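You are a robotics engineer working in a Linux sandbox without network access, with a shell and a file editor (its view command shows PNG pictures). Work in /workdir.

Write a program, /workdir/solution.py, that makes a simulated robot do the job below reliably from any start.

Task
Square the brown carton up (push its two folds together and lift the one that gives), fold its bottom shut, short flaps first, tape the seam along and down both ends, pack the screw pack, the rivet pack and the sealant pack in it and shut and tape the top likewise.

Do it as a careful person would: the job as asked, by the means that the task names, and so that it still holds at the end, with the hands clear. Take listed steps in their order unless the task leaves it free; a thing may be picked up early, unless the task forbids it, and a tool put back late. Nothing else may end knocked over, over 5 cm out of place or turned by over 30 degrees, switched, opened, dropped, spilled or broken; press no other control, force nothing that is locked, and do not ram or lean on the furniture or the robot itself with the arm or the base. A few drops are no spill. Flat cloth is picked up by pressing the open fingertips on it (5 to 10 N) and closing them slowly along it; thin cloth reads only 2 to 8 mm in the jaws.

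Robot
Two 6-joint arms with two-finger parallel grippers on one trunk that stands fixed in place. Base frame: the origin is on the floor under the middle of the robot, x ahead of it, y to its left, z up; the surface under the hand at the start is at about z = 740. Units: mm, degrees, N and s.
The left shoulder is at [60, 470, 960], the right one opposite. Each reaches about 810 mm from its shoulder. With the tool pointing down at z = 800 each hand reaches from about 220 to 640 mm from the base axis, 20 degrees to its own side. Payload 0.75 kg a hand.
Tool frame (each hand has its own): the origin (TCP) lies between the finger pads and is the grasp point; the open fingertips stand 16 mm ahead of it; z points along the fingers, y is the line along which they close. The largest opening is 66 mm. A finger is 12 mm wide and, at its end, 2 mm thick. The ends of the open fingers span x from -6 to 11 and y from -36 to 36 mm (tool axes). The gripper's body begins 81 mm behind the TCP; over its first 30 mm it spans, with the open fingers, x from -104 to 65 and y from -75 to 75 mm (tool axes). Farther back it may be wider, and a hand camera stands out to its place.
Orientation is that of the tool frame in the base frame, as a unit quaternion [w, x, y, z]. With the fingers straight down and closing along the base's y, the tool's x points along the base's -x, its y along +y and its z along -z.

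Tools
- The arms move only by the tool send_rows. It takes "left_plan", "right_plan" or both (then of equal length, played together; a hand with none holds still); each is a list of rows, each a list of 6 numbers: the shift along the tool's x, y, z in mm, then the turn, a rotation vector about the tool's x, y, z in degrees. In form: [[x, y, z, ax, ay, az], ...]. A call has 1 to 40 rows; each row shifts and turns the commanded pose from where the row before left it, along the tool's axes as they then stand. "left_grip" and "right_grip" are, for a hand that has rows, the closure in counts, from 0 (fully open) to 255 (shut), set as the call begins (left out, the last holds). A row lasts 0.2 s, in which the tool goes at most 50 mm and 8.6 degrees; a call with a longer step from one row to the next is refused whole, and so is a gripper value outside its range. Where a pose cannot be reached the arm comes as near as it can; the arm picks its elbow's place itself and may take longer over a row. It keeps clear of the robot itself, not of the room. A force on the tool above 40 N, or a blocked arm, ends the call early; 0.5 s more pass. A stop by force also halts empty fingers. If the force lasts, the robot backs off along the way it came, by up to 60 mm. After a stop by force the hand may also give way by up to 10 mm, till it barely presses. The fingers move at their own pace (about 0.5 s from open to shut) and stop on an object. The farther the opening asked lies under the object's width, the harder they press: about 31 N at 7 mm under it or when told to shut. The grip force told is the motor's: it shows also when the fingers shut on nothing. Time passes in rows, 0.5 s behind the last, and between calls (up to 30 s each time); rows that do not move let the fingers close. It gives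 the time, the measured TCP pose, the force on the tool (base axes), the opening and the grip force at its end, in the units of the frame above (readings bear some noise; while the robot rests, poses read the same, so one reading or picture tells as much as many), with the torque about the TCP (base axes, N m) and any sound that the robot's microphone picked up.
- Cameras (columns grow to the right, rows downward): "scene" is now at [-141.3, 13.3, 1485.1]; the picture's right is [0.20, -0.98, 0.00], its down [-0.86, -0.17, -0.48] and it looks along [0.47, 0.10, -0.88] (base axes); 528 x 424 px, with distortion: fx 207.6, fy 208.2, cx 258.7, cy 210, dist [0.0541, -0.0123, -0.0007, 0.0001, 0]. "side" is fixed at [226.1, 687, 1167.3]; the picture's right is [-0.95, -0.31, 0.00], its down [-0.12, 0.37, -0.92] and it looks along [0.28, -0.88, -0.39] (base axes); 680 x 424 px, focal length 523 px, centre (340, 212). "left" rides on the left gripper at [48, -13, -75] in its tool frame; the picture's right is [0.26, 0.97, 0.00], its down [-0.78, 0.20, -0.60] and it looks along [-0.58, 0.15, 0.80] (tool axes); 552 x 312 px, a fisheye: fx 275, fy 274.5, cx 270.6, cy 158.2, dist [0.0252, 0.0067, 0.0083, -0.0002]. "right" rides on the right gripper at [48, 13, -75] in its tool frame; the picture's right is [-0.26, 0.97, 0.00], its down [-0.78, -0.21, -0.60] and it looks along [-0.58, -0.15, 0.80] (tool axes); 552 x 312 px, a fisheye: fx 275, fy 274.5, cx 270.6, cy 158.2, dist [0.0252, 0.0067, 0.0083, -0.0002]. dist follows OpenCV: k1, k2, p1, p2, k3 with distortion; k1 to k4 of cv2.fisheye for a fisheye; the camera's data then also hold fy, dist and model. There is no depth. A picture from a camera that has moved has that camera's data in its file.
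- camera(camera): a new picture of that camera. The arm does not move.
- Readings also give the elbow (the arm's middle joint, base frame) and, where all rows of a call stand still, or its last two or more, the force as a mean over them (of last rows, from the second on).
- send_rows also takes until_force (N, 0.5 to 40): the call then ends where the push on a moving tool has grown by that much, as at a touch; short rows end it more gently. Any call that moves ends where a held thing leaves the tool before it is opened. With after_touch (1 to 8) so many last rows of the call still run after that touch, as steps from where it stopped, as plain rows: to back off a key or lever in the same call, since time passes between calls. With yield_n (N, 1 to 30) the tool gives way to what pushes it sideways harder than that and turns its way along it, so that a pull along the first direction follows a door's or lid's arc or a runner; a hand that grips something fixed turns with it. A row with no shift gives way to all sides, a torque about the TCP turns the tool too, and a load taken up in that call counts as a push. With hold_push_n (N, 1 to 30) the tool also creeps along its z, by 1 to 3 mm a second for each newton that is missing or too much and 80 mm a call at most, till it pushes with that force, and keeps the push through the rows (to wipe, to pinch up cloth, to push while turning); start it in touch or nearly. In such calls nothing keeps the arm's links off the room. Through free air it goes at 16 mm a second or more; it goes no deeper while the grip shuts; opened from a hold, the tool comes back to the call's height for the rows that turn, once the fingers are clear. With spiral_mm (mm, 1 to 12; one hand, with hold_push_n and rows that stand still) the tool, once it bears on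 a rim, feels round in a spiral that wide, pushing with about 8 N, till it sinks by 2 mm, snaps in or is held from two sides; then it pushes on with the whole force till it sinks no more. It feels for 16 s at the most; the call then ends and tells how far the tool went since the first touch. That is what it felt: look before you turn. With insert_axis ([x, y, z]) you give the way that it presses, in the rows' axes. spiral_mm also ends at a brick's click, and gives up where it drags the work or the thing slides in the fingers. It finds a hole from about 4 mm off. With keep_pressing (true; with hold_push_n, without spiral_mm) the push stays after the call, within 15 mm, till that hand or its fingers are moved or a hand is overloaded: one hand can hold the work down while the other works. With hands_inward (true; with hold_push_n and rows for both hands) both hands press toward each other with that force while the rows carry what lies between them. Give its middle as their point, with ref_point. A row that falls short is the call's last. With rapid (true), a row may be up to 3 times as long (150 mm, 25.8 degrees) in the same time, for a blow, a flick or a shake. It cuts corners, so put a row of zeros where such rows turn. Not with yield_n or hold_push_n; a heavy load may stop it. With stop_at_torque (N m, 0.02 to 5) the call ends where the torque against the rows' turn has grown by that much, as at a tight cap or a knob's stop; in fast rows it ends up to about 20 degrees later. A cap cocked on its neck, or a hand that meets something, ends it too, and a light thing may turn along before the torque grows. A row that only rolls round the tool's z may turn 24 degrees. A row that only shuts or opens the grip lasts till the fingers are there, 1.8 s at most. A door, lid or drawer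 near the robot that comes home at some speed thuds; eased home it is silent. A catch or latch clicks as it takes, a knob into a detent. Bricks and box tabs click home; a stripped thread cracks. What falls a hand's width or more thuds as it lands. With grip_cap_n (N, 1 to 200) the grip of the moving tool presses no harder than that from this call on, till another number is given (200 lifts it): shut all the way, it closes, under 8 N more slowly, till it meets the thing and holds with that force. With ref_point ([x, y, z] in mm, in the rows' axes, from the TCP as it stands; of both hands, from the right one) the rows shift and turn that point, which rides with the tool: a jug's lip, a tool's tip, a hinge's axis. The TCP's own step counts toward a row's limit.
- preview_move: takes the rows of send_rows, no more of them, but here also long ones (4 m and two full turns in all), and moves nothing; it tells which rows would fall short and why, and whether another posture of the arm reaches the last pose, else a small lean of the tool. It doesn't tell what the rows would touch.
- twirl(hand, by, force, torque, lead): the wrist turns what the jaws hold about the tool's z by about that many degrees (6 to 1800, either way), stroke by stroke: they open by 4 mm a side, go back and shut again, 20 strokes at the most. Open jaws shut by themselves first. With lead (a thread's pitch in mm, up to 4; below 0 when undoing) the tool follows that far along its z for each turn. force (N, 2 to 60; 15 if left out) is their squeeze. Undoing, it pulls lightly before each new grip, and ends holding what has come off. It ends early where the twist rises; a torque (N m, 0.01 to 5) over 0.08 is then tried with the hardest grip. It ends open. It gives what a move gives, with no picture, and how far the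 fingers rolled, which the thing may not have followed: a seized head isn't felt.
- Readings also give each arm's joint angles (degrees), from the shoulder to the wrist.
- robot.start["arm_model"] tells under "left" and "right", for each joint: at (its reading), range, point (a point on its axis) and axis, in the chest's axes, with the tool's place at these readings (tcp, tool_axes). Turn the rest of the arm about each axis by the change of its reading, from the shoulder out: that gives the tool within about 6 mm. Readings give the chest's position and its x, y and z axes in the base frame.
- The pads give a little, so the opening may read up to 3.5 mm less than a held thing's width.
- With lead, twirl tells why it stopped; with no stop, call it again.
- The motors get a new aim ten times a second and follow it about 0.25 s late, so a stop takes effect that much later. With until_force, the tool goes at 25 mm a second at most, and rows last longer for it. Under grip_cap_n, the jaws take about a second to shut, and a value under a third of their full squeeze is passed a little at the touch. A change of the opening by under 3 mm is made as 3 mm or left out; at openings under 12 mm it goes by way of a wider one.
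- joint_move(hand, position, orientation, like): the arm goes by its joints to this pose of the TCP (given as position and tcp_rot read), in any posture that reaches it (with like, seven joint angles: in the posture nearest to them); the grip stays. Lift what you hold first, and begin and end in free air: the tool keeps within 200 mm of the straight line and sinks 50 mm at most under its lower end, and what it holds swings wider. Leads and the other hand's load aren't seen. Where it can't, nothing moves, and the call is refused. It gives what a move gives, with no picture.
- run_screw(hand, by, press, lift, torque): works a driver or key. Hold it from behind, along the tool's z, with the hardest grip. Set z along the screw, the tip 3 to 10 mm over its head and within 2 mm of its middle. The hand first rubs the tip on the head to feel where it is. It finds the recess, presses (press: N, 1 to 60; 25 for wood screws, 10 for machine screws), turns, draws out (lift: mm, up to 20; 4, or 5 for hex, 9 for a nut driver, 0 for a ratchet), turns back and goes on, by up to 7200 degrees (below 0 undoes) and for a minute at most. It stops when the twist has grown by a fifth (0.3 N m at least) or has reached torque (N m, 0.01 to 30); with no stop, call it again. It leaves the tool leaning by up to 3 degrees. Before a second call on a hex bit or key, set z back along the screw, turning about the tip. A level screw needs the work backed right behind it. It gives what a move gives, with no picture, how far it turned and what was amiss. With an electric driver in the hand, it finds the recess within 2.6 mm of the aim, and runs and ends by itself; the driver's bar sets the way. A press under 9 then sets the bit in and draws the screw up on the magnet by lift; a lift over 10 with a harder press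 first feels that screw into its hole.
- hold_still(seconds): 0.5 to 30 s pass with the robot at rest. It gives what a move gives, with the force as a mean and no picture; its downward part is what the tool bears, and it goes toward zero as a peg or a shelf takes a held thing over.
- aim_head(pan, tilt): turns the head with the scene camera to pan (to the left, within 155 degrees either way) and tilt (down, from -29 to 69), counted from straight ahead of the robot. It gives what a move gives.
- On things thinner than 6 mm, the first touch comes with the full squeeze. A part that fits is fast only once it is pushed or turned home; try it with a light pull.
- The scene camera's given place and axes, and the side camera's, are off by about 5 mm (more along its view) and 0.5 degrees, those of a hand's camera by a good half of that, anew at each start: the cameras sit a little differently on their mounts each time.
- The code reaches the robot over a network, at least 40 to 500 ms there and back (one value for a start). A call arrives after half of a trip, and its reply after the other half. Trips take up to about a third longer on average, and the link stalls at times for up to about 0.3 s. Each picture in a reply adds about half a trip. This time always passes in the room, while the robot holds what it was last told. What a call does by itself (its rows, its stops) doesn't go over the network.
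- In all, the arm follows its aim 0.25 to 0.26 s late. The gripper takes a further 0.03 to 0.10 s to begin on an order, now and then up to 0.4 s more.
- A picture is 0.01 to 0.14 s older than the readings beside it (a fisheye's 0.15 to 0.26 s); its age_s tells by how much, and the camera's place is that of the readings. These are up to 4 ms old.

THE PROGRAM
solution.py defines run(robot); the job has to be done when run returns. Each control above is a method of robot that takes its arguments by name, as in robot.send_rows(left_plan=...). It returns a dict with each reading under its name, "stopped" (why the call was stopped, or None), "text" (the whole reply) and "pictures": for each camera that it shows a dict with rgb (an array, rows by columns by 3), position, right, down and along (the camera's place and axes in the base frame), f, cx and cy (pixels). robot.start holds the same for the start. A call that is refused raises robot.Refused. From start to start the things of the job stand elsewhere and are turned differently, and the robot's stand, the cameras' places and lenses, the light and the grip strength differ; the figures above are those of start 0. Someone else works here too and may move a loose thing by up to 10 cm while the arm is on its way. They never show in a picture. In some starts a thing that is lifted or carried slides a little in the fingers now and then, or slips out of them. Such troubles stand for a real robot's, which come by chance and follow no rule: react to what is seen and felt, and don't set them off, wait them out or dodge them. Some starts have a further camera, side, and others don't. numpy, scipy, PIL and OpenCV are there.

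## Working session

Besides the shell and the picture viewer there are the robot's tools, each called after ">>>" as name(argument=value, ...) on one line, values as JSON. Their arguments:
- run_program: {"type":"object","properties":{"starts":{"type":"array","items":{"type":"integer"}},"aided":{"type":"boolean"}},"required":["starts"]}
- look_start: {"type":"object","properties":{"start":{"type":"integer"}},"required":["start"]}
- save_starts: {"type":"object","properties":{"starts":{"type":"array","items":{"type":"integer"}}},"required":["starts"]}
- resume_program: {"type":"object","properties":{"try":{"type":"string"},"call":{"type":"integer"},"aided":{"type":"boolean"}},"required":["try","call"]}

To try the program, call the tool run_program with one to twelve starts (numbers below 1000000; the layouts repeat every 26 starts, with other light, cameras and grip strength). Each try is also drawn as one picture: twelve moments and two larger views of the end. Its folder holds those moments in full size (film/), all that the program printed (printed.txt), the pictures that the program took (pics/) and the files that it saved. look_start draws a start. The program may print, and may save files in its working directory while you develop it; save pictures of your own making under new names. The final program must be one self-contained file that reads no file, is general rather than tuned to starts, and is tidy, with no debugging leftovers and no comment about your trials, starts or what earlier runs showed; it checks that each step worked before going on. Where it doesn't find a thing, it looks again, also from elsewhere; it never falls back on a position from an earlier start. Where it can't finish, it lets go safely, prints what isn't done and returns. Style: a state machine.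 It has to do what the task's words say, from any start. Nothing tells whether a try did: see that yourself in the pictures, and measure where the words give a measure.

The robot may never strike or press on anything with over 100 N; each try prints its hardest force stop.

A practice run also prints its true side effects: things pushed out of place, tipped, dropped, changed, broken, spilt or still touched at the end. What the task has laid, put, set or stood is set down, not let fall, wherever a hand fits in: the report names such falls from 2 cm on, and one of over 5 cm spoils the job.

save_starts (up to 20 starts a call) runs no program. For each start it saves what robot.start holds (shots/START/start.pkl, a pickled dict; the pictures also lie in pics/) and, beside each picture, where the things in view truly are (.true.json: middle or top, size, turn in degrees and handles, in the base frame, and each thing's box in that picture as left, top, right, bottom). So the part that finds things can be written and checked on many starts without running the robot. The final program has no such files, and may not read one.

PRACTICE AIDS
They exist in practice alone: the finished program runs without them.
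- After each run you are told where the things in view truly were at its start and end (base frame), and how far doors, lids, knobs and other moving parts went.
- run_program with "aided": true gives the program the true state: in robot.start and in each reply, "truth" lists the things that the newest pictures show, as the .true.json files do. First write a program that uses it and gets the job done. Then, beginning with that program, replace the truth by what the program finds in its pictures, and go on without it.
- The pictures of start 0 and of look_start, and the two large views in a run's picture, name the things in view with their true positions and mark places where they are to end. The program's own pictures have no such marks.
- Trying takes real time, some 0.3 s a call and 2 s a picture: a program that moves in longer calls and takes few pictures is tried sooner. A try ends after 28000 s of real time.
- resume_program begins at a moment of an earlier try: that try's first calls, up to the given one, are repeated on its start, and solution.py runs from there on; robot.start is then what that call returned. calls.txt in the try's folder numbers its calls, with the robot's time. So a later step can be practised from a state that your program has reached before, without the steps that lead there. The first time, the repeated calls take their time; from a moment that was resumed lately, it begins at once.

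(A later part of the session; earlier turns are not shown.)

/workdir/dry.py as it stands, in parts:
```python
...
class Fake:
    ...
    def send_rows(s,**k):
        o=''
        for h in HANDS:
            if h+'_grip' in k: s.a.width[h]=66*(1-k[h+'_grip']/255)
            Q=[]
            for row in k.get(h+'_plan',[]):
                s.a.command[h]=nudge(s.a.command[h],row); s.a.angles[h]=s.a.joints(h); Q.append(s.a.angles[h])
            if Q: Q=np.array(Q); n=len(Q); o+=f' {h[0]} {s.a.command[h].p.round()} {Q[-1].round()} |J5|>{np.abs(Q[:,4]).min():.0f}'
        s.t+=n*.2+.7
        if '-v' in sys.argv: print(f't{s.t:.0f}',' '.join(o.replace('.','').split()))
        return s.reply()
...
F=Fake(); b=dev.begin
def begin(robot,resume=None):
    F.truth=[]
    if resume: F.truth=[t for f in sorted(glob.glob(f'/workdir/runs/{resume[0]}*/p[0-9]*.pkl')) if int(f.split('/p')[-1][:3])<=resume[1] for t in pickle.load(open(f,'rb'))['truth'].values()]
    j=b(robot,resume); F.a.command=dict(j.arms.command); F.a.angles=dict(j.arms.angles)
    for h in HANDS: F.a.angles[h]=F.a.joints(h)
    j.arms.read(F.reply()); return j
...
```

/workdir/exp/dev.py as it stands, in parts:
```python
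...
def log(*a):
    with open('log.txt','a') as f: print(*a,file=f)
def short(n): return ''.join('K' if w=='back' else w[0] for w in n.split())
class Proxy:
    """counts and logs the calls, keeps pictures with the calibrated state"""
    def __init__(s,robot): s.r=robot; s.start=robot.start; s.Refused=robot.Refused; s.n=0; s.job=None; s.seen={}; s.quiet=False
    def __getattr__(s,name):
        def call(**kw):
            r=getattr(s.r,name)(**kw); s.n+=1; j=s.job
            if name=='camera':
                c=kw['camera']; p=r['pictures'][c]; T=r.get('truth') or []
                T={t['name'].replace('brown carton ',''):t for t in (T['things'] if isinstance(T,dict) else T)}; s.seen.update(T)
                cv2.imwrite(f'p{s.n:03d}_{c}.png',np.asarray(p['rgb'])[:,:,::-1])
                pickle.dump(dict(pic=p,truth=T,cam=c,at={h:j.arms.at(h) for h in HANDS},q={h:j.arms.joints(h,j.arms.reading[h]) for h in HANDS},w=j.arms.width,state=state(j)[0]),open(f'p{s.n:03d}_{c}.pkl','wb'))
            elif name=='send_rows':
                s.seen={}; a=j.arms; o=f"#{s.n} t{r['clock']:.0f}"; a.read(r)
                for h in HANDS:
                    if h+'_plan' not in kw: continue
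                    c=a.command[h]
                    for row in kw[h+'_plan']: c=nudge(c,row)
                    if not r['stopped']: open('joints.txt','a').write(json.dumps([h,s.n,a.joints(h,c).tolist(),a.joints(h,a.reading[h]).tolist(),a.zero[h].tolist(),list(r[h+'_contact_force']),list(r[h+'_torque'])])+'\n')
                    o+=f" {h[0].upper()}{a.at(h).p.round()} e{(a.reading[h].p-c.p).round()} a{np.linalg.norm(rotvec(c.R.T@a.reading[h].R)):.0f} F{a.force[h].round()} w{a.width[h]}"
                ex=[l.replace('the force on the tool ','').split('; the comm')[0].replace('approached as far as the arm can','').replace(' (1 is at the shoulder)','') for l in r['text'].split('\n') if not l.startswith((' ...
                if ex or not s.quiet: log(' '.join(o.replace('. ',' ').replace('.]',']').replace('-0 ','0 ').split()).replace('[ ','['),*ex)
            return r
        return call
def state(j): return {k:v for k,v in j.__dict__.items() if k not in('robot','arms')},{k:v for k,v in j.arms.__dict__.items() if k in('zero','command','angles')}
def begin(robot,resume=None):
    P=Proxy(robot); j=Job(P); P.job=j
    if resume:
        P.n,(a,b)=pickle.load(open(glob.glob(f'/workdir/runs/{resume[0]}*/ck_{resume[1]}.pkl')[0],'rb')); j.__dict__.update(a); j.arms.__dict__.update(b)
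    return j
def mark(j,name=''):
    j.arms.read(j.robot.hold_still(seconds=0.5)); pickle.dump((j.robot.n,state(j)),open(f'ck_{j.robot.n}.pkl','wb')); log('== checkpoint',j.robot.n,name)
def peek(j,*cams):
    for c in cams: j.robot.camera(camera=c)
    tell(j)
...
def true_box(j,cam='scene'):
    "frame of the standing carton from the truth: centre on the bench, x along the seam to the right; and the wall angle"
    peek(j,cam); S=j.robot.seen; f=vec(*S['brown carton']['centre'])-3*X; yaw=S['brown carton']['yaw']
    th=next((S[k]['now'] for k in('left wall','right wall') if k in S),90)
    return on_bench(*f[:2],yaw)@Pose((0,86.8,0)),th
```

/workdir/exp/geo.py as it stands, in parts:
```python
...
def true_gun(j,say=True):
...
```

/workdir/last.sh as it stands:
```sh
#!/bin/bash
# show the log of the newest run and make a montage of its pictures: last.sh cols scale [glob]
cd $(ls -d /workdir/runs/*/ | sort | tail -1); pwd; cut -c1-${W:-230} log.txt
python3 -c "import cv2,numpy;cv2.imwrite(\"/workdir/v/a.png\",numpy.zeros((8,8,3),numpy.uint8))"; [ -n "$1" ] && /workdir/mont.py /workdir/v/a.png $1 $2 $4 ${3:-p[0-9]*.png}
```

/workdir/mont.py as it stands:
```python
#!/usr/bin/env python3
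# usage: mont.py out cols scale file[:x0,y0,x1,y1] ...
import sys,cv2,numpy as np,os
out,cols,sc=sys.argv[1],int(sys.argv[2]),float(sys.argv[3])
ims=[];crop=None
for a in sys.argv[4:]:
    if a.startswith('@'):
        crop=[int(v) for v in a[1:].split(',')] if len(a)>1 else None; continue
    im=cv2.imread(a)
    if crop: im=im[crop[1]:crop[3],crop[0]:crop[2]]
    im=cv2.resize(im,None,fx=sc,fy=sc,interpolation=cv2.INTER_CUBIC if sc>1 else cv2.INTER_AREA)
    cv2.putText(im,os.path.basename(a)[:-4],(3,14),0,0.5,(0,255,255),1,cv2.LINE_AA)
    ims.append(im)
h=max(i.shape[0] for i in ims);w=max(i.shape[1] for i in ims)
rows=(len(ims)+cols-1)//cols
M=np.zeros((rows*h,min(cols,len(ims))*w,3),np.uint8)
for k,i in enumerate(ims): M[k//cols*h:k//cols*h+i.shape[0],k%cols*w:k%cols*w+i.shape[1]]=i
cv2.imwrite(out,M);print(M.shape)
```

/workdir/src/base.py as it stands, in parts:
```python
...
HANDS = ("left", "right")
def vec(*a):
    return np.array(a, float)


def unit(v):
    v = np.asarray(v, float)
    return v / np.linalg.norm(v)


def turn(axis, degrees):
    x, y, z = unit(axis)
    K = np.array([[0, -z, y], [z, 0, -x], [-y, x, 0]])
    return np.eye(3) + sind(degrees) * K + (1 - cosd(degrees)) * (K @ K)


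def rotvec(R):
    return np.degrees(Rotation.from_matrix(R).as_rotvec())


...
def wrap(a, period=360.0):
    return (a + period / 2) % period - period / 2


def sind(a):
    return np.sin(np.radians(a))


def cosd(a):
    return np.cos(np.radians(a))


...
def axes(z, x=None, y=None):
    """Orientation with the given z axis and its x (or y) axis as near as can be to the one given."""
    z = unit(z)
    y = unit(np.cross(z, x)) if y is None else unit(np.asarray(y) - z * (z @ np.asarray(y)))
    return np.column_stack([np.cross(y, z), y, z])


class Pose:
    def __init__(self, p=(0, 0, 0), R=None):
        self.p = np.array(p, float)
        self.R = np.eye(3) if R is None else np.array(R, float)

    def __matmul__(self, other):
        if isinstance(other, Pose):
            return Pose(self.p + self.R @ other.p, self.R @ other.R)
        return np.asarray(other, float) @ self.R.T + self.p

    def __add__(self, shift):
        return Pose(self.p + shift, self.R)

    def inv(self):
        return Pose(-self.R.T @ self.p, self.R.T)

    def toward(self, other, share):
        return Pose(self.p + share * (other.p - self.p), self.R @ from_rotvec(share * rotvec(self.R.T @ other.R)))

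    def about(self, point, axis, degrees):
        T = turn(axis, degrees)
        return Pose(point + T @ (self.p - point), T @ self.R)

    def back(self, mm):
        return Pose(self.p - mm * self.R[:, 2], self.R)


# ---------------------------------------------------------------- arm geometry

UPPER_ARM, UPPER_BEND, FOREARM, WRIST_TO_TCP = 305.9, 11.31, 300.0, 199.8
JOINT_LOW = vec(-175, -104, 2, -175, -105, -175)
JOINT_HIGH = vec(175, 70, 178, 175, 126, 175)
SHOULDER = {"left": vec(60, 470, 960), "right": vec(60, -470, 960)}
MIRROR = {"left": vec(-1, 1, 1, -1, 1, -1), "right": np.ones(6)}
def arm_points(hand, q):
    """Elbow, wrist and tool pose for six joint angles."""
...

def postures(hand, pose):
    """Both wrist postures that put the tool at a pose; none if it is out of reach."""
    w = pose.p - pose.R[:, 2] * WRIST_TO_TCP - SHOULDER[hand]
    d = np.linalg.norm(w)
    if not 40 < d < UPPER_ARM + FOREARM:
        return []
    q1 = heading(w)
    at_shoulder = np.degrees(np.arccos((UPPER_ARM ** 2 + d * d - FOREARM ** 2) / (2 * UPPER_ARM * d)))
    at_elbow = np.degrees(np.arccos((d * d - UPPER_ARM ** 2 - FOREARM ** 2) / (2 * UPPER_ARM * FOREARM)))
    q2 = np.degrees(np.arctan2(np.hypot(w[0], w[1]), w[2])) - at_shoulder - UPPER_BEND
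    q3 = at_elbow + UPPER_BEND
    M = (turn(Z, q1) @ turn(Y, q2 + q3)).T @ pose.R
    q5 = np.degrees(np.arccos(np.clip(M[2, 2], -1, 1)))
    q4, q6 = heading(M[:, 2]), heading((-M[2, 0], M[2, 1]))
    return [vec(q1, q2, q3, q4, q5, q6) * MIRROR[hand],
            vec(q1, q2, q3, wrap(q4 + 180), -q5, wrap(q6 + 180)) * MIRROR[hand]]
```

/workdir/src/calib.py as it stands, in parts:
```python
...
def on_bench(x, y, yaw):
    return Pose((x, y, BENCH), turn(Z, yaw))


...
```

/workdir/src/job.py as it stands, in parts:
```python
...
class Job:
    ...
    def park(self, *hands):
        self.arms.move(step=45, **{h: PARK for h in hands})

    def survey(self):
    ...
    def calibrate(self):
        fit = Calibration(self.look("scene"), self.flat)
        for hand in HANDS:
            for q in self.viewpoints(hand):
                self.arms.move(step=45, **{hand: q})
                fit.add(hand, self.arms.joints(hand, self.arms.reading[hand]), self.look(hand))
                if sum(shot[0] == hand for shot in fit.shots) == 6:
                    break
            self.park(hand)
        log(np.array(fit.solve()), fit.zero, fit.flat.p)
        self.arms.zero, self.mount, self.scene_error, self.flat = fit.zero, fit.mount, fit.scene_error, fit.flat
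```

```bash
cd /workdir && cp src/arms.py exp/arms_old.py && python3 - <<'EOF'
s=open('src/base.py').read()
s=s.replace('''def postures(hand, pose):''','''def joint_torques(hand, q, wrench):
    """Joint torques (N m) with which the tool exerts a force and a moment about its TCP."""
    elbow, wrist, tool = arm_points(hand, q)
    side, forearm = turn(Z, q[0] * MIRROR[hand][0]) @ Y, unit(wrist - elbow)
    lines = np.array([Z, side, side, forearm, turn(forearm, q[3] * MIRROR[hand][3]) @ side, tool.R[:, 2]])
    levers = (tool.p - np.array([SHOULDER[hand], SHOULDER[hand], elbow, wrist, wrist, wrist])) / 1000
    return MIRROR[hand] * (lines * (np.cross(levers, wrench[:3]) + wrench[3:])).sum(1)


def postures(hand, pose):''')
s=s.replace('''class Pose:
    def __init__''','''class Pose:
    wrench = np.zeros(6)

    def __init__''')
s=s.replace('''        return Pose(self.p - mm * self.R[:, 2], self.R)
''','''        return Pose(self.p - mm * self.R[:, 2], self.R)

    def pushing(self, force, point=None):
        """The same pose, with the tool exerting a further force there (at a point; by default at the TCP)."""
        pose, lever = Pose(self.p, self.R), (np.zeros(3) if point is None else point - self.p) / 1000
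        pose.wrench = self.wrench + np.r_[force, np.cross(lever, force)]
        return pose
''')
open('src/base.py','w').write(s)
EOF
cat > src/arms.py <<'EOF'
# ---------------------------------------------------------------- moving the arms

OPEN, SHUT = 66.0, 0.0
PARK = vec(0, -15, 85, 0, 95, 0)
FINGERTIP = vec(3, 0, 16)
STIFFNESS = vec(1.4, 4.2, 3.5, 1.15, 2.6, 0.5)      # N m for each degree that a joint gives way
FRICTION = vec(0.25, 0.9, 0.55, 0.25, 0.3, 0.5)     # degrees by which a joint trails its command
MOST_TRIM = vec(4, 2, 2, 3, 2, 3)


class Trouble(Exception):
    """A step cannot be done as planned."""


def tip_at(point, R):
    """Tool pose that puts the middle between the fingertips at a point."""
    return Pose(np.asarray(point, float) - R @ FINGERTIP, R)


class Arms:
    """Moves the tools to true poses: the joints' zero errors, friction and give are made up for in the commands."""

    def __init__(self, robot):
        self.robot = robot
        self.zero, self.give, self.drift = ({h: np.zeros(6) for h in HANDS} for _ in range(3))
        self.read(robot.start)
        self.command, self.goal, self.unsettled = dict(self.reading), {h: self.joints(h) for h in HANDS}, set(HANDS)

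    def read(self, reply):
        self.reading = {h: Pose(reply[h + "_position"], Rotation.from_quat(np.roll(reply[h + "_tcp_rot"], -1)).as_matrix())
                        for h in HANDS}
        self.angles = {h: np.delete(np.array(reply[h + "_joint angles"], float), 2) for h in HANDS}
        self.force = {h: np.array(reply[h + "_contact_force"], float) for h in HANDS}
        self.width = {h: reply[h + "_gripper_width"] for h in HANDS}
        self.heard = " ".join(line for line in reply.get("text", "").splitlines() if "heard" in line)

    def joints(self, hand):
        """The true joint angles."""
        q = self.angles[hand]
        options = postures(hand, self.reading[hand]) or [q]
        return min((q + wrap(o - q) for o in options), key=lambda o: np.abs(o - q).sum()) + self.zero[hand]

    def at(self, hand):
        return arm_points(hand, self.joints(hand))[2]

    def aim(self, hand):
        return arm_points(hand, self.goal[hand])[2]

    def solve(self, hand, pose, near, margin=2.0):
        """The joint angles within their ranges that reach a pose and are nearest to `near`; None if there are none."""
        options = [wrap(q - self.zero[hand]) for q in postures(hand, pose)]
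        options = [q + self.zero[hand] for q in options if (q > JOINT_LOW + margin).all() and (q < JOINT_HIGH - margin).all()]
        return min(options, key=lambda q: np.abs(q - near).sum(), default=None)

    def leg(self, now, goals, step, swing):
        """Joint angles, row by row, that take the hands to their next waypoints together.

        A pose is approached along a straight line, a set of joint angles by turning the joints evenly."""
        count = 1
        while True:
            rows, worst = {}, 0.0
            for h, goal in goals.items():
                rows[h], q = [], now[h]
                begin = before = arm_points(h, q)[2]
                for share in np.arange(1, count + 1) / count:
                    if isinstance(goal, Pose):
                        pose = begin.toward(goal, share)
                        after = self.solve(h, pose, q)
                        if after is None or count > 60 and np.abs(after - q).max() > 60:
                            raise Trouble(f"the {h} hand cannot get to {goal.p.round()}")
                    else:
                        after = now[h] + share * (goal - now[h])
                        pose = arm_points(h, after)[2]
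                    worst = max(worst, np.linalg.norm(pose.p - before.p) / step, np.abs(after - q).max() / 15,
                                np.linalg.norm(rotvec(before.R.T @ pose.R)) / swing)
                    rows[h].append(after)
                    q, before = after, pose
            if worst <= 1.02:
                return rows
            count = int(np.ceil(count * worst))

    def plan(self, paths, step, swing, trim):
        """The poses to command, row by row, for the hands' waypoints; and the goal, give and drift at their end."""
        now, give, drift = ({h: state[h] for h in paths} for state in (self.goal, self.give, self.drift))
        lines = {h: [self.command[h]] for h in paths}
        for k in range(max(map(len, paths.values()), default=0)):
            goals = {h: path[min(k, len(path) - 1)] for h, path in paths.items()}
            for h, rows in self.leg(now, goals, step, swing).items():
                wanted = joint_torques(h, rows[-1], getattr(goals[h], "wrench", Pose.wrench)) / STIFFNESS + trim.get(h, 0)
                for share, q in zip(np.arange(1, len(rows) + 1) / len(rows), rows):
                    now[h], drift[h] = q, np.clip(drift[h] + (q - now[h]), -1, 1)
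                    q = q + give[h] + share * (wanted - give[h]) + drift[h] * FRICTION - self.zero[h]
                    q[2] = max(q[2], UPPER_BEND + 6)
                    lines[h].append(arm_points(h, np.clip(q, JOINT_LOW + 0.5, JOINT_HIGH - 0.5))[2])
                give[h] = wanted
        return lines, (now, give, drift)

    def move(self, step=35.0, swing=7.0, grip=None, wait=0, options=None, trim=None, **paths):
        """Sends the hands along their waypoints; `grip` gives openings in mm. False if the move was cut short."""
        lines, ends = self.plan({h: p if isinstance(p, list) else [p] for h, p in paths.items()}, step, swing, trim or {})
        rows = {h: [] for h in {*paths, *(grip or {})}}
        for k in range(max(map(len, lines.values()), default=1) - 1):
            steps = {h: lines[h][k].inv() @ lines[h][k + 1] if h in lines else Pose() for h in rows}
            count = 1 + int(max(max(np.linalg.norm(s.p) / min(2 * step + 5, 49), np.linalg.norm(rotvec(s.R)) / 8.5) for s in steps.values()))
            for h, whole in steps.items():
                parts = [Pose().toward(whole, i / count).inv() @ Pose().toward(whole, (i + 1) / count) for i in range(count)]
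                rows[h] += [[*part.p.tolist(), *rotvec(part.R).tolist()] for part in parts]
        rows = {h: r + [[0.0] * 6] * max(wait, not r) for h, r in rows.items()}
        arguments = {**(options or {}), **{h + "_grip": int(round(255 * (1 - w / OPEN))) for h, w in (grip or {}).items()}}
        heard = ""
        for first in range(0, max(map(len, rows.values())), 40):
            reply = self.robot.send_rows(**arguments, **{h + "_plan": r[first:first + 40] for h, r in rows.items()})
            self.read(reply)
            self.heard = heard = heard + self.heard
            if reply["stopped"] or "out of reach" in reply["text"]:
                for h in HANDS:
                    if h in rows or h in str(reply["stopped"]):
                        self.command[h], self.goal[h], self.give[h] = self.reading[h], self.joints(h), np.zeros(6)
                self.unsettled = set(HANDS)
                return False
        for state, end in zip((self.goal, self.give, self.drift, self.command), (*ends, {h: line[-1] for h, line in lines.items()})):
            state.update(end)
        return True

    def steer(self, **paths):
        """Takes the hands through close waypoints, one call each: by what they have fallen short is added to the next command."""
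        trim = {h: np.zeros(6) for h in paths}
        for k in range(max(map(len, paths.values()))):
            trim = {h: np.clip(t + self.goal[h] - self.joints(h), -MOST_TRIM, MOST_TRIM) for h, t in trim.items()}
            if not self.move(step=12, swing=5, trim=trim, **{h: path[min(k, len(path) - 1)] for h, path in paths.items()}):
                return False
        return True

    def settle(self, hand):
        """In free air: commands the present aim anew as a whole pose, so that no error of earlier stops is left in it."""
        if hand in self.unsettled:
            pose, q = self.command[hand], self.goal[hand] - self.zero[hand]
            try:
                self.read(self.robot.joint_move(hand=hand, position=pose.p.tolist(), like=np.insert(q, 2, 0.0).tolist(),
                                                orientation=np.roll(Rotation.from_matrix(pose.R).as_quat(), 1).tolist()))
                self.unsettled.discard(hand)
            except self.robot.Refused:
                pass
EOF
python3 - <<'EOF'
s=open('/workdir/exp/dev.py').read()
s=s.replace("q={h:j.arms.joints(h,j.arms.reading[h]) for h in HANDS}","q={h:j.arms.joints(h) for h in HANDS}")
a=s.index("            elif name=='send_rows':"); b=s.index("            return r\n")
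s=s[:a]+'''            elif name=='send_rows':
                s.seen={}; s.clock=r['clock']
                s.ex+=[l.replace('the force on the tool ','').split('; the comm')[0].replace('approached as far as the arm can','').replace(' (1 is at the shoulder)','').replace('(the readings are from after the stop)','') for l in r['text'].split('\\n') if not l.startswith(('clock','left_','right_','chest','head','left joints','right joints','stops so far'))]
'''+s[b:]
s=s.replace("s.quiet=False","s.quiet=False; s.ex=[]; s.clock=0")
s=s.replace("def state(j):",'''def ints(v): return '['+' '.join(str(int(round(x))) for x in v)+']'
_move=Arms.move
def _logged(a,*p,**k):
    P=a.robot; P.ex=[]; ok=_move(a,*p,**k); o=f"#{P.n} t{P.clock:.0f}"
    for h in HANDS:
        if h in k or h in (k.get('grip') or {}):
            T,G=a.at(h),a.aim(h); o+=f" {h[0].upper()}{ints(T.p)} e{ints(T.p-G.p)} a{np.linalg.norm(rotvec(G.R.T@T.R)):.0f} F{ints(a.force[h])} w{a.width[h]:.0f}"
            if ok: open('joints2.txt','a').write(json.dumps([h,P.n,a.goal[h].tolist(),a.joints(h).tolist(),a.give[h].tolist(),a.drift[h].tolist(),a.force[h].tolist()])+'\\n')
    if any(P.ex) or not P.quiet: log(o,*P.ex)
    return ok
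Arms.move=_logged
def state(j):''')
s=s.replace("if k in('zero','command','angles')","if k in('zero','command','angles','goal','give','drift','unsettled')")
s=s.replace("j.arms.__dict__.update(b)\n","""j.arms.__dict__.update(b)
        if 'goal' not in b:
            for h in HANDS: j.arms.goal[h]=min(postures(h,b['command'][h]),key=lambda q:np.abs(q-b.get('angles',j.arms.angles)[h]).sum())+b['zero'][h]
""")
open('/workdir/exp/dev.py','w').write(s)
s=open('/workdir/src/job.py').read()
s=s.replace("self.arms.joints(hand, self.arms.reading[hand])","self.arms.joints(hand)").replace("""        self.arms.move(step=45, **{h: PARK for h in hands})
""","""        self.arms.move(step=42, **{h: PARK for h in hands})
        for hand in hands:
            self.arms.settle(hand)
""")
open('/workdir/src/job.py','w').write(s)
s=open('/workdir/dry.py').read()
s=s.replace("s.a.angles[h]=s.a.joints(h); Q","s.a.reading[h]=s.a.command[h]; s.a.angles[h]=s.a.joints(h); Q").replace("    for h in HANDS: F.a.angles[h]=F.a.joints(h)","    F.a.reading=dict(F.a.command)\n    for h in HANDS: F.a.angles[h]=F.a.joints(h)")
open('/workdir/dry.py','w').write(s)
EOF
cat > solution.py <<'EOF'
import sys; sys.path.insert(0,'/workdir/exp')
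from geo import *
def run(robot):
    j=begin(robot,('038',265)); a=j.arms
    a.settle('left'); a.move(right=a.aim('right')+vec(0,-60,100)); a.settle('right')
    peek(j,'scene'); G=true_gun(j); g=G.inv()@a.at('right')
    G0=on_bench(441,-568,16)+29*Z
    T=G0@Pose((-85,-17.6,-10),axes((sind(35),0,-cosd(35)),x=-X))
    a.move(right=a.solve('right',T+240*Z,PARK),step=20,swing=5); peek(j,'scene'); true_gun(j)
    a.move(right=[T+60*Z,T],step=12); a.move(grip=dict(right=50),wait=2); a.move(right=[T.back(80),T.back(80)+120*Z,PARK],grip=dict(left=66)); 
    j.box=true_box(j)[0]
    def hold(B,h,tilt,out=0,F=0,roll=0):
        o={}
        for hand,s in(('left',-1),('right',1)):
            R=axes((-s*sind(tilt),0,-cosd(tilt)),x=-Z)@turn(Z,-s*roll)
            o[hand]=(B@tip_at((s*(123.6+out),0,h),R)).pushing(-s*F*B.R[:,0])
        return o
    def path(*L): return {h:[p[h] for p in L] for h in HANDS}
    B=j.box
    a.move(grip=dict(left=66,right=66),**{h:a.solve(h,p,PARK) for h,p in hold(B,240,50,60).items()})
    a.move(step=20,**path(hold(B,140,62,40),hold(B,140,62,10))); a.move(step=6,**path(hold(B,140,62,0),hold(B,140,62,0,12))); peek(j,'side')
    B1=on_bench(425,-155,-60)
    a.move(step=12,swing=3,**path(hold(B,170,62,0,12),hold(B.toward(B1,.5),170,62,0,12),hold(B1,170,62,0,12))); peek(j,'side')
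    a.move(step=8,**hold(B1,138,62,0,12)); a.move(step=8,**path(hold(B1,138,62,0),hold(B1,145,62,40))); a.move(**hold(B1,240,50,60)); j.park(*HANDS)
    j.box=true_box(j)[0]; peek(j,'side'); mark(j)
EOF
./dry.py -v 2>&1 | tail -16
```

```text
    ~~~~~~~~~~~~~~~~~~~~~~~~~~~~~~~~~~~~~~~~~~~~~^^^
  File "/workdir/solution.py", line 23, in run
    a.move(step=12,swing=3,**path(hold(B,170,62,0,12),hold(B.toward(B1,.5),170,62,0,12),hold(B1,170,62,0,12))); peek(j,'side')
    ~~~~~~^^^^^^^^^^^^^^^^^^^^^^^^^^^^^^^^^^^^^^^^^^^^^^^^^^^^^^^^^^^^^^^^^^^^^^^^^^^^^^^^^^^^^^^^^^^^^^^^^^^^
  File "/workdir/exp/dev.py", line 28, in _logged
    P=a.robot; P.ex=[]; ok=_move(a,*p,**k); o=f"#{P.n} t{P.clock:.0f}"
                           ~~~~~^^^^^^^^^^
  File "/workdir/src/arms.py", line 100, in move
    lines, ends = self.plan({h: p if isinstance(p, list) else [p] for h, p in paths.items()}, step, swing, trim or {})
                  ~~~~~~~~~^^^^^^^^^^^^^^^^^^^^^^^^^^^^^^^^^^^^^^^^^^^^^^^^^^^^^^^^^^^^^^^^^^^^^^^^^^^^^^^^^^^^^^^^^^^
  File "/workdir/src/arms.py", line 88, in plan
    for h, rows in self.leg(now, goals, step, swing).items():
                   ~~~~~~~~^^^^^^^^^^^^^^^^^^^^^^^^^
  File "/workdir/src/arms.py", line 70, in leg
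    raise Trouble(f"the {h} hand cannot get to {goal.p.round()}")
dev.Trouble: the left hand cannot get to [357. -37. 920.]
```

```bash
cd /workdir && sed -i 's/on_bench(425,-155,-60)/on_bench(400,-195,-76)/' solution.py && ./dry.py -v 2>&1 | tail -16
```

```text
t2 r [ 483 -298 1244] [ 31 -3 70 158 -71 9] |J5|>60
t10 r [ 484 -597 1115] [-28 -14 116 59 32 -59] |J5|>1
t13 r [ 363 -610 1002] [-42 -17 126 37 55 -74] |J5|>34
t17 r [ 359 -612 752] [ -42 24 141 100 28 -152] |J5|>28
t18 r [ 359 -612 752] [ -42 24 141 100 28 -152] |J5|>28
t22 l [ 375 465 1175] [ -1 -16 86 4 93 -2] |J5|>93 r [ 373 -468 1184] [ -0 -16 84 1 94 1] |J5|>29
t27 l [410 73 988] [ 36 15 100 59 41 -82] |J5|>41 r [ 446 -315 986] [ 0 13 101 52 78 -112] |J5|>78
t29 l [423 30 888] [ 39 31 102 101 37 -125] |J5|>37 r [ 440 -269 884] [ 4 28 110 69 71 -133] |J5|>71
t31 l [406 1 895] [ 42 32 99 101 36 -124] |J5|>36 r [ 426 -236 886] [ 8 27 110 71 70 -132] |J5|>70
t34 l [371 -65 924] [ 54 31 95 110 19 -119] |J5|>19 r [ 429 -306 918] [ -1 27 103 59 85 -132] |J5|>71
t36 l [369 -64 890] [ 54 34 96 120 21 -131] |J5|>19 r [ 428 -307 883] [ -1 31 104 59 82 -137] |J5|>82
t38 l [373 -9 902] [ 50 26 107 125 24 -137] |J5|>20 r [ 448 -369 891] [ -10 32 100 55 87 -136] |J5|>81
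t40 l [ 365 -1 1010] [ 51 14 97 46 26 -57] |J5|>18 r [ 452 -385 1002] [ -9 17 93 46 92 -119] |J5|>87
t44 l [ 372 467 1183] [ -2 -17 85 3 94 -1] |J5|>29 r [ 373 -468 1184] [ -0 -16 84 1 94 1] |J5|>92
dry ok, time 44
```

>>> resume_program(try="038_start75", call=265, aided=true)

```text
start 75: the program ran to its end; ended at 433 s after 24 calls; force stops 2, the hardest at 42 N; side effects: none; picture: runs/039_start75/film.png
truly, at the start (base frame, mm): brown carton middle [426.0, -145.0, 742.0], turned -90.0 degrees; screw pack middle [327.0, 110.0, 760.0], turned -103.0 degrees; brown carton inside top [382.0, -145.0, 828.0], turned -90.0 degrees; rivet pack middle [467.0, 156.0, 758.0], turned -95.0 degrees; sealant pack middle [556.0, 111.0, 757.0], turned -10.0 degrees; brown carton left wall middle [426.0, -110.0, 749.0], turned to 2.0 degrees (shut 90.0, open 0.0); brown carton left bottom flap middle [336.0, -110.0, 749.0], turned to 0.0 degrees (shut 90.0, open 0.0); brown carton front bottom flap middle [333.0, -145.0, 742.0], turned to 0.0 degrees (shut 90.0, open 0.0); brown carton back wall middle [427.0, -315.0, 752.0], turned to 178.0 degrees (shut 90.0, open 0.0); brown carton back bottom flap middle [334.0, -315.0, 752.0], turned to 0.0 degrees (shut 90.0, open 0.0); brown carton left top flap middle [516.0, -109.0, 749.0], turned to 0.0 degrees (shut 90.0, open 0.0); brown carton front top flap middle [520.0, -144.0, 742.0], turned to 0.0 degrees (shut 90.0, open 0.0); brown carton right bottom flap middle [338.0, -350.0, 745.0], turned to -0.0 degrees (shut 90.0, open 0.0); brown carton right wall middle [428.0, -350.0, 745.0], turned to 2.0 degrees (shut 90.0, open 0.0); brown carton back top flap middle [521.0, -314.0, 752.0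], turned to 0.0 degrees (shut 90.0, open 0.0); brown carton right top flap middle [517.0, -349.0, 745.0], turned to -0.0 degrees (shut 90.0, open 0.0)
truly, at the end (base frame, mm): brown carton middle [359.0, -205.0, 876.0], turned -78.0 degrees; screw pack middle [319.0, 133.0, 760.0], turned -83.0 degrees; brown carton inside top [444.0, -187.0, 921.0], turned -78.0 degrees; rivet pack middle [467.0, 156.0, 758.0], turned -95.0 degrees; sealant pack middle [556.0, 111.0, 757.0], turned -10.0 degrees; brown carton right bottom flap middle [459.0, -261.0, 923.0], turned to 89.7 degrees (shut 90.0, open 0.0); brown carton right wall middle [469.0, -303.0, 876.0], turned to 91.7 degrees (shut 90.0, open 0.0); brown carton front bottom flap middle [401.0, -196.0, 927.0], turned to 89.6 degrees (shut 90.0, open 0.0); brown carton back bottom flap middle [485.0, -172.0, 928.0], turned to 88.6 degrees (shut 90.0, open 0.0); red tape gun middle [442.0, -569.0, 769.0], turned 13.0 degrees; brown carton right top flap middle [469.0, -303.0, 787.0], turned to 0.1 degrees (shut 90.0, open 0.0); brown carton left bottom flap middle [428.0, -107.0, 923.0], turned to 89.7 degrees (shut 90.0, open 0.0)
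truly, parts that move: brown carton left wall turns from 90 (shut) to 0 (open) degrees: 2 at the start, 2 to 92.1 on the way, 91.7 at the end; brown carton left bottom flap turns from 90 (shut) to 0 (open) degrees: 0 at the start, 0 to 90.1 on the way, 89.7 at the end; brown carton front bottom flap turns from 90 (shut) to 0 (open) degrees: 0 at the start, 0 to 90.3 on the way, 89.6 at the end; brown carton back wall turns from 90 (shut) to 0 (open) degrees: 178 at the start, 87.9 to 178 on the way, 88.3 at the end; brown carton back bottom flap turns from 90 (shut) to 0 (open) degrees: 0 at the start, 0 to 88.7 on the way, 88.6 at the end; brown carton left top flap turns from 90 (shut) to 0 (open) degrees: 0 at the start, 0 to 0.8 on the way, 0.8 at the end; brown carton front top flap turns from 90 (shut) to 0 (open) degrees: 0 at the start, -1.2 to 3.2 on the way, 1.2 at the end; brown carton right bottom flap turns from 90 (shut) to 0 (open) degrees: -0 at the start, -0 to 90 on the way, 89.7 at the end
```

```bash
cd /workdir && ./last.sh 3 1.0 "p*_side.png" @120,20,640,400
```

```text
/workdir/runs/039_start75
#267 t385 R[486 -285 1228] e[-2 8 -9] a2 F[0 0 -6] w19
   truth@269: Kbf=89 [carton 339 -133 876 y-84 t90] fbf=90 lbf=90 [gun 491 -332 1146 y-57 t93] rbf=90 rw=92
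      gun al,z,x [50. -3.  2.] tcp [-88. -17. -18.] roller [184.  -7.  68.] lean 14 axis [ 2. -3.]
#271 t398 R[359 -605 987] e[-5 4 -12] a2 F[5 -4 -5] w19
   truth@272: [carton 339 -133 876 y-84 t90] [gun 446 -566 979 y12 t17] rbf=90 rw=92
      gun al,z,x [51.  4.  3.] tcp [-88. -21. -19.] roller [473.  -1.   7.] lean 19 axis [ 3. 54.]
#273 t402 R[356 -606 757] e[-8 2 -2] a1 F[-16 6 32] w19
#274 t404 R[356 -605 759] e[-8 3 0] a1 F[-1 1 3] w50
#275 t408 L[374 471 1170] e[0 1 -5] a1 F[-1 0 0] w66 R[372 -470 1174] e[-2 0 -1] a0 F[-1 -1 -4] w50
   truth@276: Kbf=89 [carton 339 -133 876 y-84 t90] fbf=90 [gun 442 -569 769 y13 t0] rbf=90 rw=92
#277 t413 L[400 70 977] e[-2 1 -16] a2 F[1 0 2] w66 R[441 -317 980] e[-2 0 -12] a2 F[0 0 2] w66
#278 t416 L[403 25 874] e[-4 4 -16] a2 F[-4 4 1] w66 R[433 -271 877] e[-5 -1 -13] a2 F[3 -1 -1] w66
#279 t417 L[406 15 873] e[-2 4 -17] a2 F[-6 16 2] w66 R[432 -261 877] e[-5 -2 -13] a2 F[1 -12 1] w66
   truth@280: Kbf=89 [carton 340 -131 876 y-86 t90] fbf=90 lbf=90 lw=92 [gun 442 -569 769 y13 t0] rbf=90 rw=92
#281 t420 L[365 -57 901] e[-2 6 -19] a2 F[-6 18 4] w66 R[430 -327 909] e[-3 0 -11] a1 F[-2 -11 2] w66
   truth@282: Kbf=89 [carton 358 -203 876 y-77 t90] fbf=90 lbf=90 lw=92 [gun 442 -569 769 y13 t0] rbf=90 rw=92
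#283 t422 L[367 -59 872] e[0 3 -17] a2 F[-3 13 3] w66 R[431 -330 877] e[-2 -2 -11] a1 F[4 -13 2] w66
#284 t424 L[355 -21 882] e[-3 3 -14] a2 F[5 -6 -3] w66 R[439 -366 886] e[-4 0 -9] a1 F[-4 2 2] w66
#285 t426 L[354 -2 979] e[1 5 -14] a2 F[1 1 -4] w66 R[446 -386 985] e[-1 -3 -8] a1 F[0 -1 -3] w66
#286 t431 L[374 470 1170] e[0 0 -5] a1 F[0 0 -3] w66 R[372 -472 1172] e[-2 -2 -3] a1 F[0 -1 -1] w66
   truth@287: Kbf=89 [carton 359 -205 876 y-78 t90] fbf=90 lbf=90 [gun 442 -569 769 y13 t0] rbf=90 rw=92
   truth@288: Kbf=89 [carton 359 -205 876 y-78 t90] fbf=90 lbf=90 [gun 442 -569 769 y13 t0] rbf=90 rw=92
== checkpoint 289 
(380, 1560, 3)
```

View /workdir/v/a.png

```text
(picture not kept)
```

```bash
cd /workdir && python3 - <<'EOF'
import sys; sys.path.insert(0,'/workdir/exp')
from dev import *
for l in open('runs/039_start75/joints2.txt'):
    h,n,g,q,give,dr,F=json.loads(l); print(h[0],n,'q-goal',vec(*q)-g,'give',vec(*give),'drift',ints(dr))
EOF
ls runs/039_start75/film; tail -26 runs/039_start75/calls.txt | cut -c1-150
```

```text
r 267 q-goal [0.4 0.2 0.8 1.5 0.3 0.2] give [0. 0. 0. 0. 0. 0.] drift [-1 -1 -1 1 -1 -1]
r 271 q-goal [ 0.3  0.7  1.1 -1.   0.1  0.2] give [0. 0. 0. 0. 0. 0.] drift [-1 -1 1 -1 1 -1]
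r 273 q-goal [-1.  -0.   1.1 -0.4  0.5 -0.7] give [0. 0. 0. 0. 0. 0.] drift [-1 1 0 1 -1 -1]
r 274 q-goal [-1.2 -0.1  1.2 -0.5  1.3 -1. ] give [0. 0. 0. 0. 0. 0.] drift [-1 1 0 1 -1 -1]
l 275 q-goal [-0.3  0.4  0.4  0.2  0.1 -0.1] give [0. 0. 0. 0. 0. 0.] drift [0 0 0 0 0 0]
r 275 q-goal [-0.2 -0.3  0.4  0.4  0.2 -0.1] give [0. 0. 0. 0. 0. 0.] drift [1 -1 -1 -1 1 1]
l 277 q-goal [ 0.1  1.2  0.6 -0.5 -0.1  0.3] give [0. 0. 0. 0. 0. 0.] drift [1 1 1 1 -1 -1]
r 277 q-goal [ 0.2  1.1  0.7 -0.5 -0.5  0.1] give [0. 0. 0. 0. 0. 0.] drift [1 1 1 1 -1 -1]
l 278 q-goal [-0.   1.3  0.6 -0.2 -0.   0.2] give [0. 0. 0. 0. 0. 0.] drift [1 1 -1 0 -1 1]
r 278 q-goal [-0.   1.5  0.6 -0.3 -0.4 -0.4] give [0. 0. 0. 0. 0. 0.] drift [1 1 1 1 -1 0]
l 279 q-goal [-0.1  1.3  0.3 -1.  -0.4  0.9] give [ 2.6 -0.1 -0.7  0.5  0.2  0. ] drift [1 1 -1 0 -1 1]
r 279 q-goal [-0.   1.4  0.6 -0.3 -0.5  0.2] give [3.4 0.  0.  0.7 0.3 0. ] drift [1 1 1 1 -1 0]
l 281 q-goal [-0.1  1.1  1.   0.2 -0.4 -0.7] give [ 1.4 -0.1 -0.9  0.3  0.2  0. ] drift [1 1 -1 1 -1 -1]
r 281 q-goal [ 0.1  1.3  0.4 -0.4 -0.3 -0.4] give [3.4 0.  0.3 0.7 0.3 0. ] drift [-1 1 -1 -1 1 -1]
l 283 q-goal [-0.   1.3  0.2  0.1 -0.6 -0.6] give [ 1.4 -0.2 -0.9  0.3  0.3  0. ] drift [1 1 0 1 1 -1]
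r 283 q-goal [-0.2  1.2  0.1 -0.7 -0.6 -0.7] give [3.4 0.1 0.3 0.7 0.3 0. ] drift [-1 1 0 -1 -1 -1]
l 284 q-goal [-0.   1.1  0.4 -0.6  0.2  0.3] give [0. 0. 0. 0. 0. 0.] drift [-1 -1 1 1 1 -1]
r 284 q-goal [ 0.   1.   0.6 -0.2 -0.3 -0.9] give [0. 0. 0. 0. 0. 0.] drift [-1 1 -1 -1 1 -1]
l 285 q-goal [-0.4  0.7  1.   0.  -0.   0.1] give [0. 0. 0. 0. 0. 0.] drift [-1 -1 -1 -1 1 1]
r 285 q-goal [-0.5  0.7  0.7 -0.2 -0.2 -0.1] give [0. 0. 0. 0. 0. 0.] drift [0 -1 -1 -1 1 1]
l 286 q-goal [-0.1  0.2  0.7  0.2 -0.1 -0.1] give [0. 0. 0. 0. 0. 0.] drift [-1 -1 -1 -1 1 1]
r 286 q-goal [-0.3 -0.   0.5  0.   0.2 -0.2] give [0. 0. 0. 0. 0. 0.] drift [1 -1 -1 -1 1 1]
00_346s.png
01_364s.png
02_364s.png
03_384s.png
04_386s.png
05_398s.png
06_398s.png
07_409s.png
08_431s.png
09_431s.png
10_431s.png
11_433s.png
264 381.6 s camera
265 382.8 s hold_still
266 383.7 s joint_move
267 385.2 s send_rows
268 386.1 s joint_move
269 386.2 s camera
270 395.0 s send_rows
271 397.5 s send_rows
272 397.6 s camera
273 402.4 s send_rows
274 404.5 s send_rows
275 408.5 s send_rows
276 408.6 s camera
277 413.4 s send_rows
278 415.6 s send_rows
279 417.1 s send_rows
280 417.2 s camera
281 420.2 s send_rows
282 420.3 s camera
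283 422.1 s send_rows
284 424.4 s send_rows
285 426.4 s send_rows
286 430.9 s send_rows
287 431.1 s camera
288 431.3 s camera
289 432.5 s hold_still
```

```bash
cd /workdir && cp solution.py exp/carry1.py && cat > solution.py <<'EOF'
import sys; sys.path.insert(0,'/workdir/exp')
from geo import *
def run(robot):
    j=begin(robot); a=j.arms
    A=vec(10,25,90,40,60,-60); B=vec(-20,-10,100,-30,80,30)
    def err(): log('   ',a.joints('right')-a.goal['right'])
    def txt(r): log([l for l in r['text'].split('\n') if not l.startswith(('left_','chest','head','right_c','right_to','right_g','right_e'))])
    for q in (A,B,A+vec(5,8,5,5,5,5),A): a.move(right=q); err()
    pose,q=a.command['right'],a.goal['right']
    r=robot.joint_move(hand='right',position=pose.p.tolist(),like=np.insert(q,2,0.).tolist(),orientation=np.roll(Rotation.from_matrix(pose.R).as_quat(),1).tolist()); txt(r); log(pose.p); a.read(r); err()
    a.command['right']=a.reading['right']
    for q in (B,A,B,A+vec(5,8,5,5,5,5),A): a.move(right=q); err()
    txt(robot.preview_move(right_plan=[[0,0,1,0,0,0]]))
    txt(robot.preview_move(right_plan=[[0,0,0,0,0,0],[0,0,900,0,0,0]]))
    txt(robot.send_rows(right_plan=[[0,0,3,0,0,0]]*10,until_force=.5))
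EOF
```

```text
(no output)
```

>>> run_program(starts=[75])

```text
start 75: the program ran to its end; ended at 37 s after 13 calls; force stops 0; side effects: none; picture: runs/040_start75/film.png
truly, at the start (base frame, mm): brown carton middle [426.0, -145.0, 742.0], turned -90.0 degrees; screw pack middle [327.0, 110.0, 760.0], turned -103.0 degrees; brown carton inside top [382.0, -145.0, 828.0], turned -90.0 degrees; rivet pack middle [467.0, 156.0, 758.0], turned -95.0 degrees; sealant pack middle [556.0, 111.0, 757.0], turned -10.0 degrees; brown carton left wall middle [426.0, -110.0, 749.0], turned to 2.0 degrees (shut 90.0, open 0.0); brown carton left bottom flap middle [336.0, -110.0, 749.0], turned to 0.0 degrees (shut 90.0, open 0.0); brown carton front bottom flap middle [333.0, -145.0, 742.0], turned to 0.0 degrees (shut 90.0, open 0.0); brown carton back wall middle [427.0, -315.0, 752.0], turned to 178.0 degrees (shut 90.0, open 0.0); brown carton back bottom flap middle [334.0, -315.0, 752.0], turned to 0.0 degrees (shut 90.0, open 0.0); brown carton left top flap middle [516.0, -109.0, 749.0], turned to 0.0 degrees (shut 90.0, open 0.0); brown carton front top flap middle [520.0, -144.0, 742.0], turned to 0.0 degrees (shut 90.0, open 0.0); brown carton right bottom flap middle [338.0, -350.0, 745.0], turned to -0.0 degrees (shut 90.0, open 0.0); brown carton right wall middle [428.0, -350.0, 745.0], turned to 2.0 degrees (shut 90.0, open 0.0); brown carton back top flap middle [521.0, -314.0, 752.0], turned to 0.0 degrees (shut 90.0, open 0.0); brown carton right top flap middle [517.0, -349.0, 745.0], turned to -0.0 degrees (shut 90.0, open 0.0)
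truly, at the end (base frame, mm): brown carton middle [426.0, -145.0, 742.0], turned -90.0 degrees; screw pack middle [327.0, 110.0, 760.0], turned -103.0 degrees; brown carton inside top [382.0, -145.0, 828.0], turned -90.0 degrees; rivet pack middle [467.0, 156.0, 758.0], turned -95.0 degrees; sealant pack middle [556.0, 111.0, 757.0], turned -10.0 degrees; brown carton back top flap middle [521.0, -314.0, 752.0], turned to 0.0 degrees (shut 90.0, open 0.0); brown carton right top flap middle [517.0, -349.0, 745.0], turned to -0.0 degrees (shut 90.0, open 0.0); brown carton back wall middle [427.0, -315.0, 752.0], turned to 178.0 degrees (shut 90.0, open 0.0); brown carton right wall middle [428.0, -350.0, 745.0], turned to 2.0 degrees (shut 90.0, open 0.0); brown carton front top flap middle [520.0, -144.0, 742.0], turned to 0.0 degrees (shut 90.0, open 0.0); brown carton left top flap middle [516.0, -109.0, 749.0], turned to 0.0 degrees (shut 90.0, open 0.0); brown carton back bottom flap middle [334.0, -315.0, 752.0], turned to 0.0 degrees (shut 90.0, open 0.0); brown carton left wall middle [426.0, -110.0, 749.0], turned to 2.0 degrees (shut 90.0, open 0.0); brown carton right bottom flap middle [338.0, -350.0, 745.0], turned to -0.0 degrees (shut 90.0, open 0.0); brown carton front bottom flap middle [333.0, -145.0, 742.0], turned to 0.0 degrees (shut 90.0, open 0.0); brown carton left bottom flap middle [336.0, -110.0, 749.0], turned to 0.0 degrees (shut 90.0, open 0.0)
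truly, parts that move: brown carton left wall turns from 90 (shut) to 0 (open) degrees: 2 at the start, 2 to 2 on the way, 2 at the end; brown carton left bottom flap turns from 90 (shut) to 0 (open) degrees: 0 at the start, 0 to 0 on the way, 0 at the end; brown carton front bottom flap turns from 90 (shut) to 0 (open) degrees: 0 at the start, 0 to 0 on the way, 0 at the end; brown carton back wall turns from 90 (shut) to 0 (open) degrees: 178 at the start, 178 to 178 on the way, 178 at the end; brown carton back bottom flap turns from 90 (shut) to 0 (open) degrees: 0 at the start, 0 to 0 on the way, 0 at the end; brown carton left top flap turns from 90 (shut) to 0 (open) degrees: 0 at the start, 0 to 0 on the way, 0 at the end; brown carton front top flap turns from 90 (shut) to 0 (open) degrees: 0 at the start, 0 to 0 on the way, 0 at the end; brown carton right bottom flap turns from 90 (shut) to 0 (open) degrees: -0 at the start, -0 to -0 on the way, -0 at the end
```

```bash
cd /workdir && W=900 ./last.sh
```

```text
/workdir/runs/040_start75
#1 t3 R[521 -278 913] e[0 -3 -5] a1 F[0 0 2] w66
    [-0.4  0.6  0.1  0.3  0.2 -0.2]
#2 t8 R[343 -678 1090] e[-4 1 -5] a2 F[4 -2 2] w66
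    [-1.  -0.5  1.   1.6 -0.5 -0.7]
#3 t13 R[448 -231 839] e[-2 2 -2] a0 F[-5 -2 1] w66
    [ 0.2  0.2  0.2  0.3 -0.2 -0.2]
#4 t14 R[520 -275 916] e[-1 1 -1] a0 F[0 0 -3] w66
    [ 0.1 -0.   0.3  0.3 -0.1 -0.1]
['clock: 14.9', 'right_position: [520.7, -276.8, 915.4]', 'right_tcp_rot: [0.166, -0.414, 0.858, 0.253]', 'right_joint angles: [10.0, 25.1, 0.0, 90.1, 39.5, 59.7, -60.5]']
[ 525.9 -278.   927.6]
    [ 0.   0.   0.2 -0.4 -0.4 -0.6]
#5 t20 R[344 -679 1093] e[-4 1 -2] a1 F[4 -2 2] w66
    [-0.8 -0.7  0.8  1.3 -0.4 -0.2]
#6 t24 R[523 -277 916] e[2 -1 -1] a0 F[-6 -1 1] w66
    [-0.1  0.1 -0.1 -0.2 -0.4  0.1]
#7 t29 R[342 -679 1094] e[-6 1 -2] a1 F[6 -1 1] w66
    [-0.9 -0.9  0.9  1.3 -0.2 -0.2]
#8 t34 R[454 -235 839] e[4 -2 -2] a1 F[-5 -2 2] w66
    [-0.2  0.6 -0.8 -0.6 -0.1  0.4]
#9 t36 R[526 -278 919] e[5 -3 2] a1 F[0 1 -3] w66
    [-0.4  0.2 -0.7 -0.1 -0.1  0.1]
['every row is in reach']
['right hand would fall short: row 2 (row 2: joint 2 at its end (1 is at the shoulder); short by 579.0 mm and 0.0 degrees; no clear posture reaches the last pose from here)']
['clock: 37.2', 'right_position: [527.4, -279.2, 919.4]', 'right_tcp_rot: [0.174, -0.409, 0.86, 0.251]', 'right_joint angles: [9.7, 25.2, 0.0, 89.2, 39.6, 59.5, -60.2]', "right joints allow a turn about the tool's z of: [230.0, -110.0]", "stopped in row 3 (right hand): the force on the tool changed by as much as was asked; the commanded pose now lies on the row's line, as far along as the tool got"]
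```

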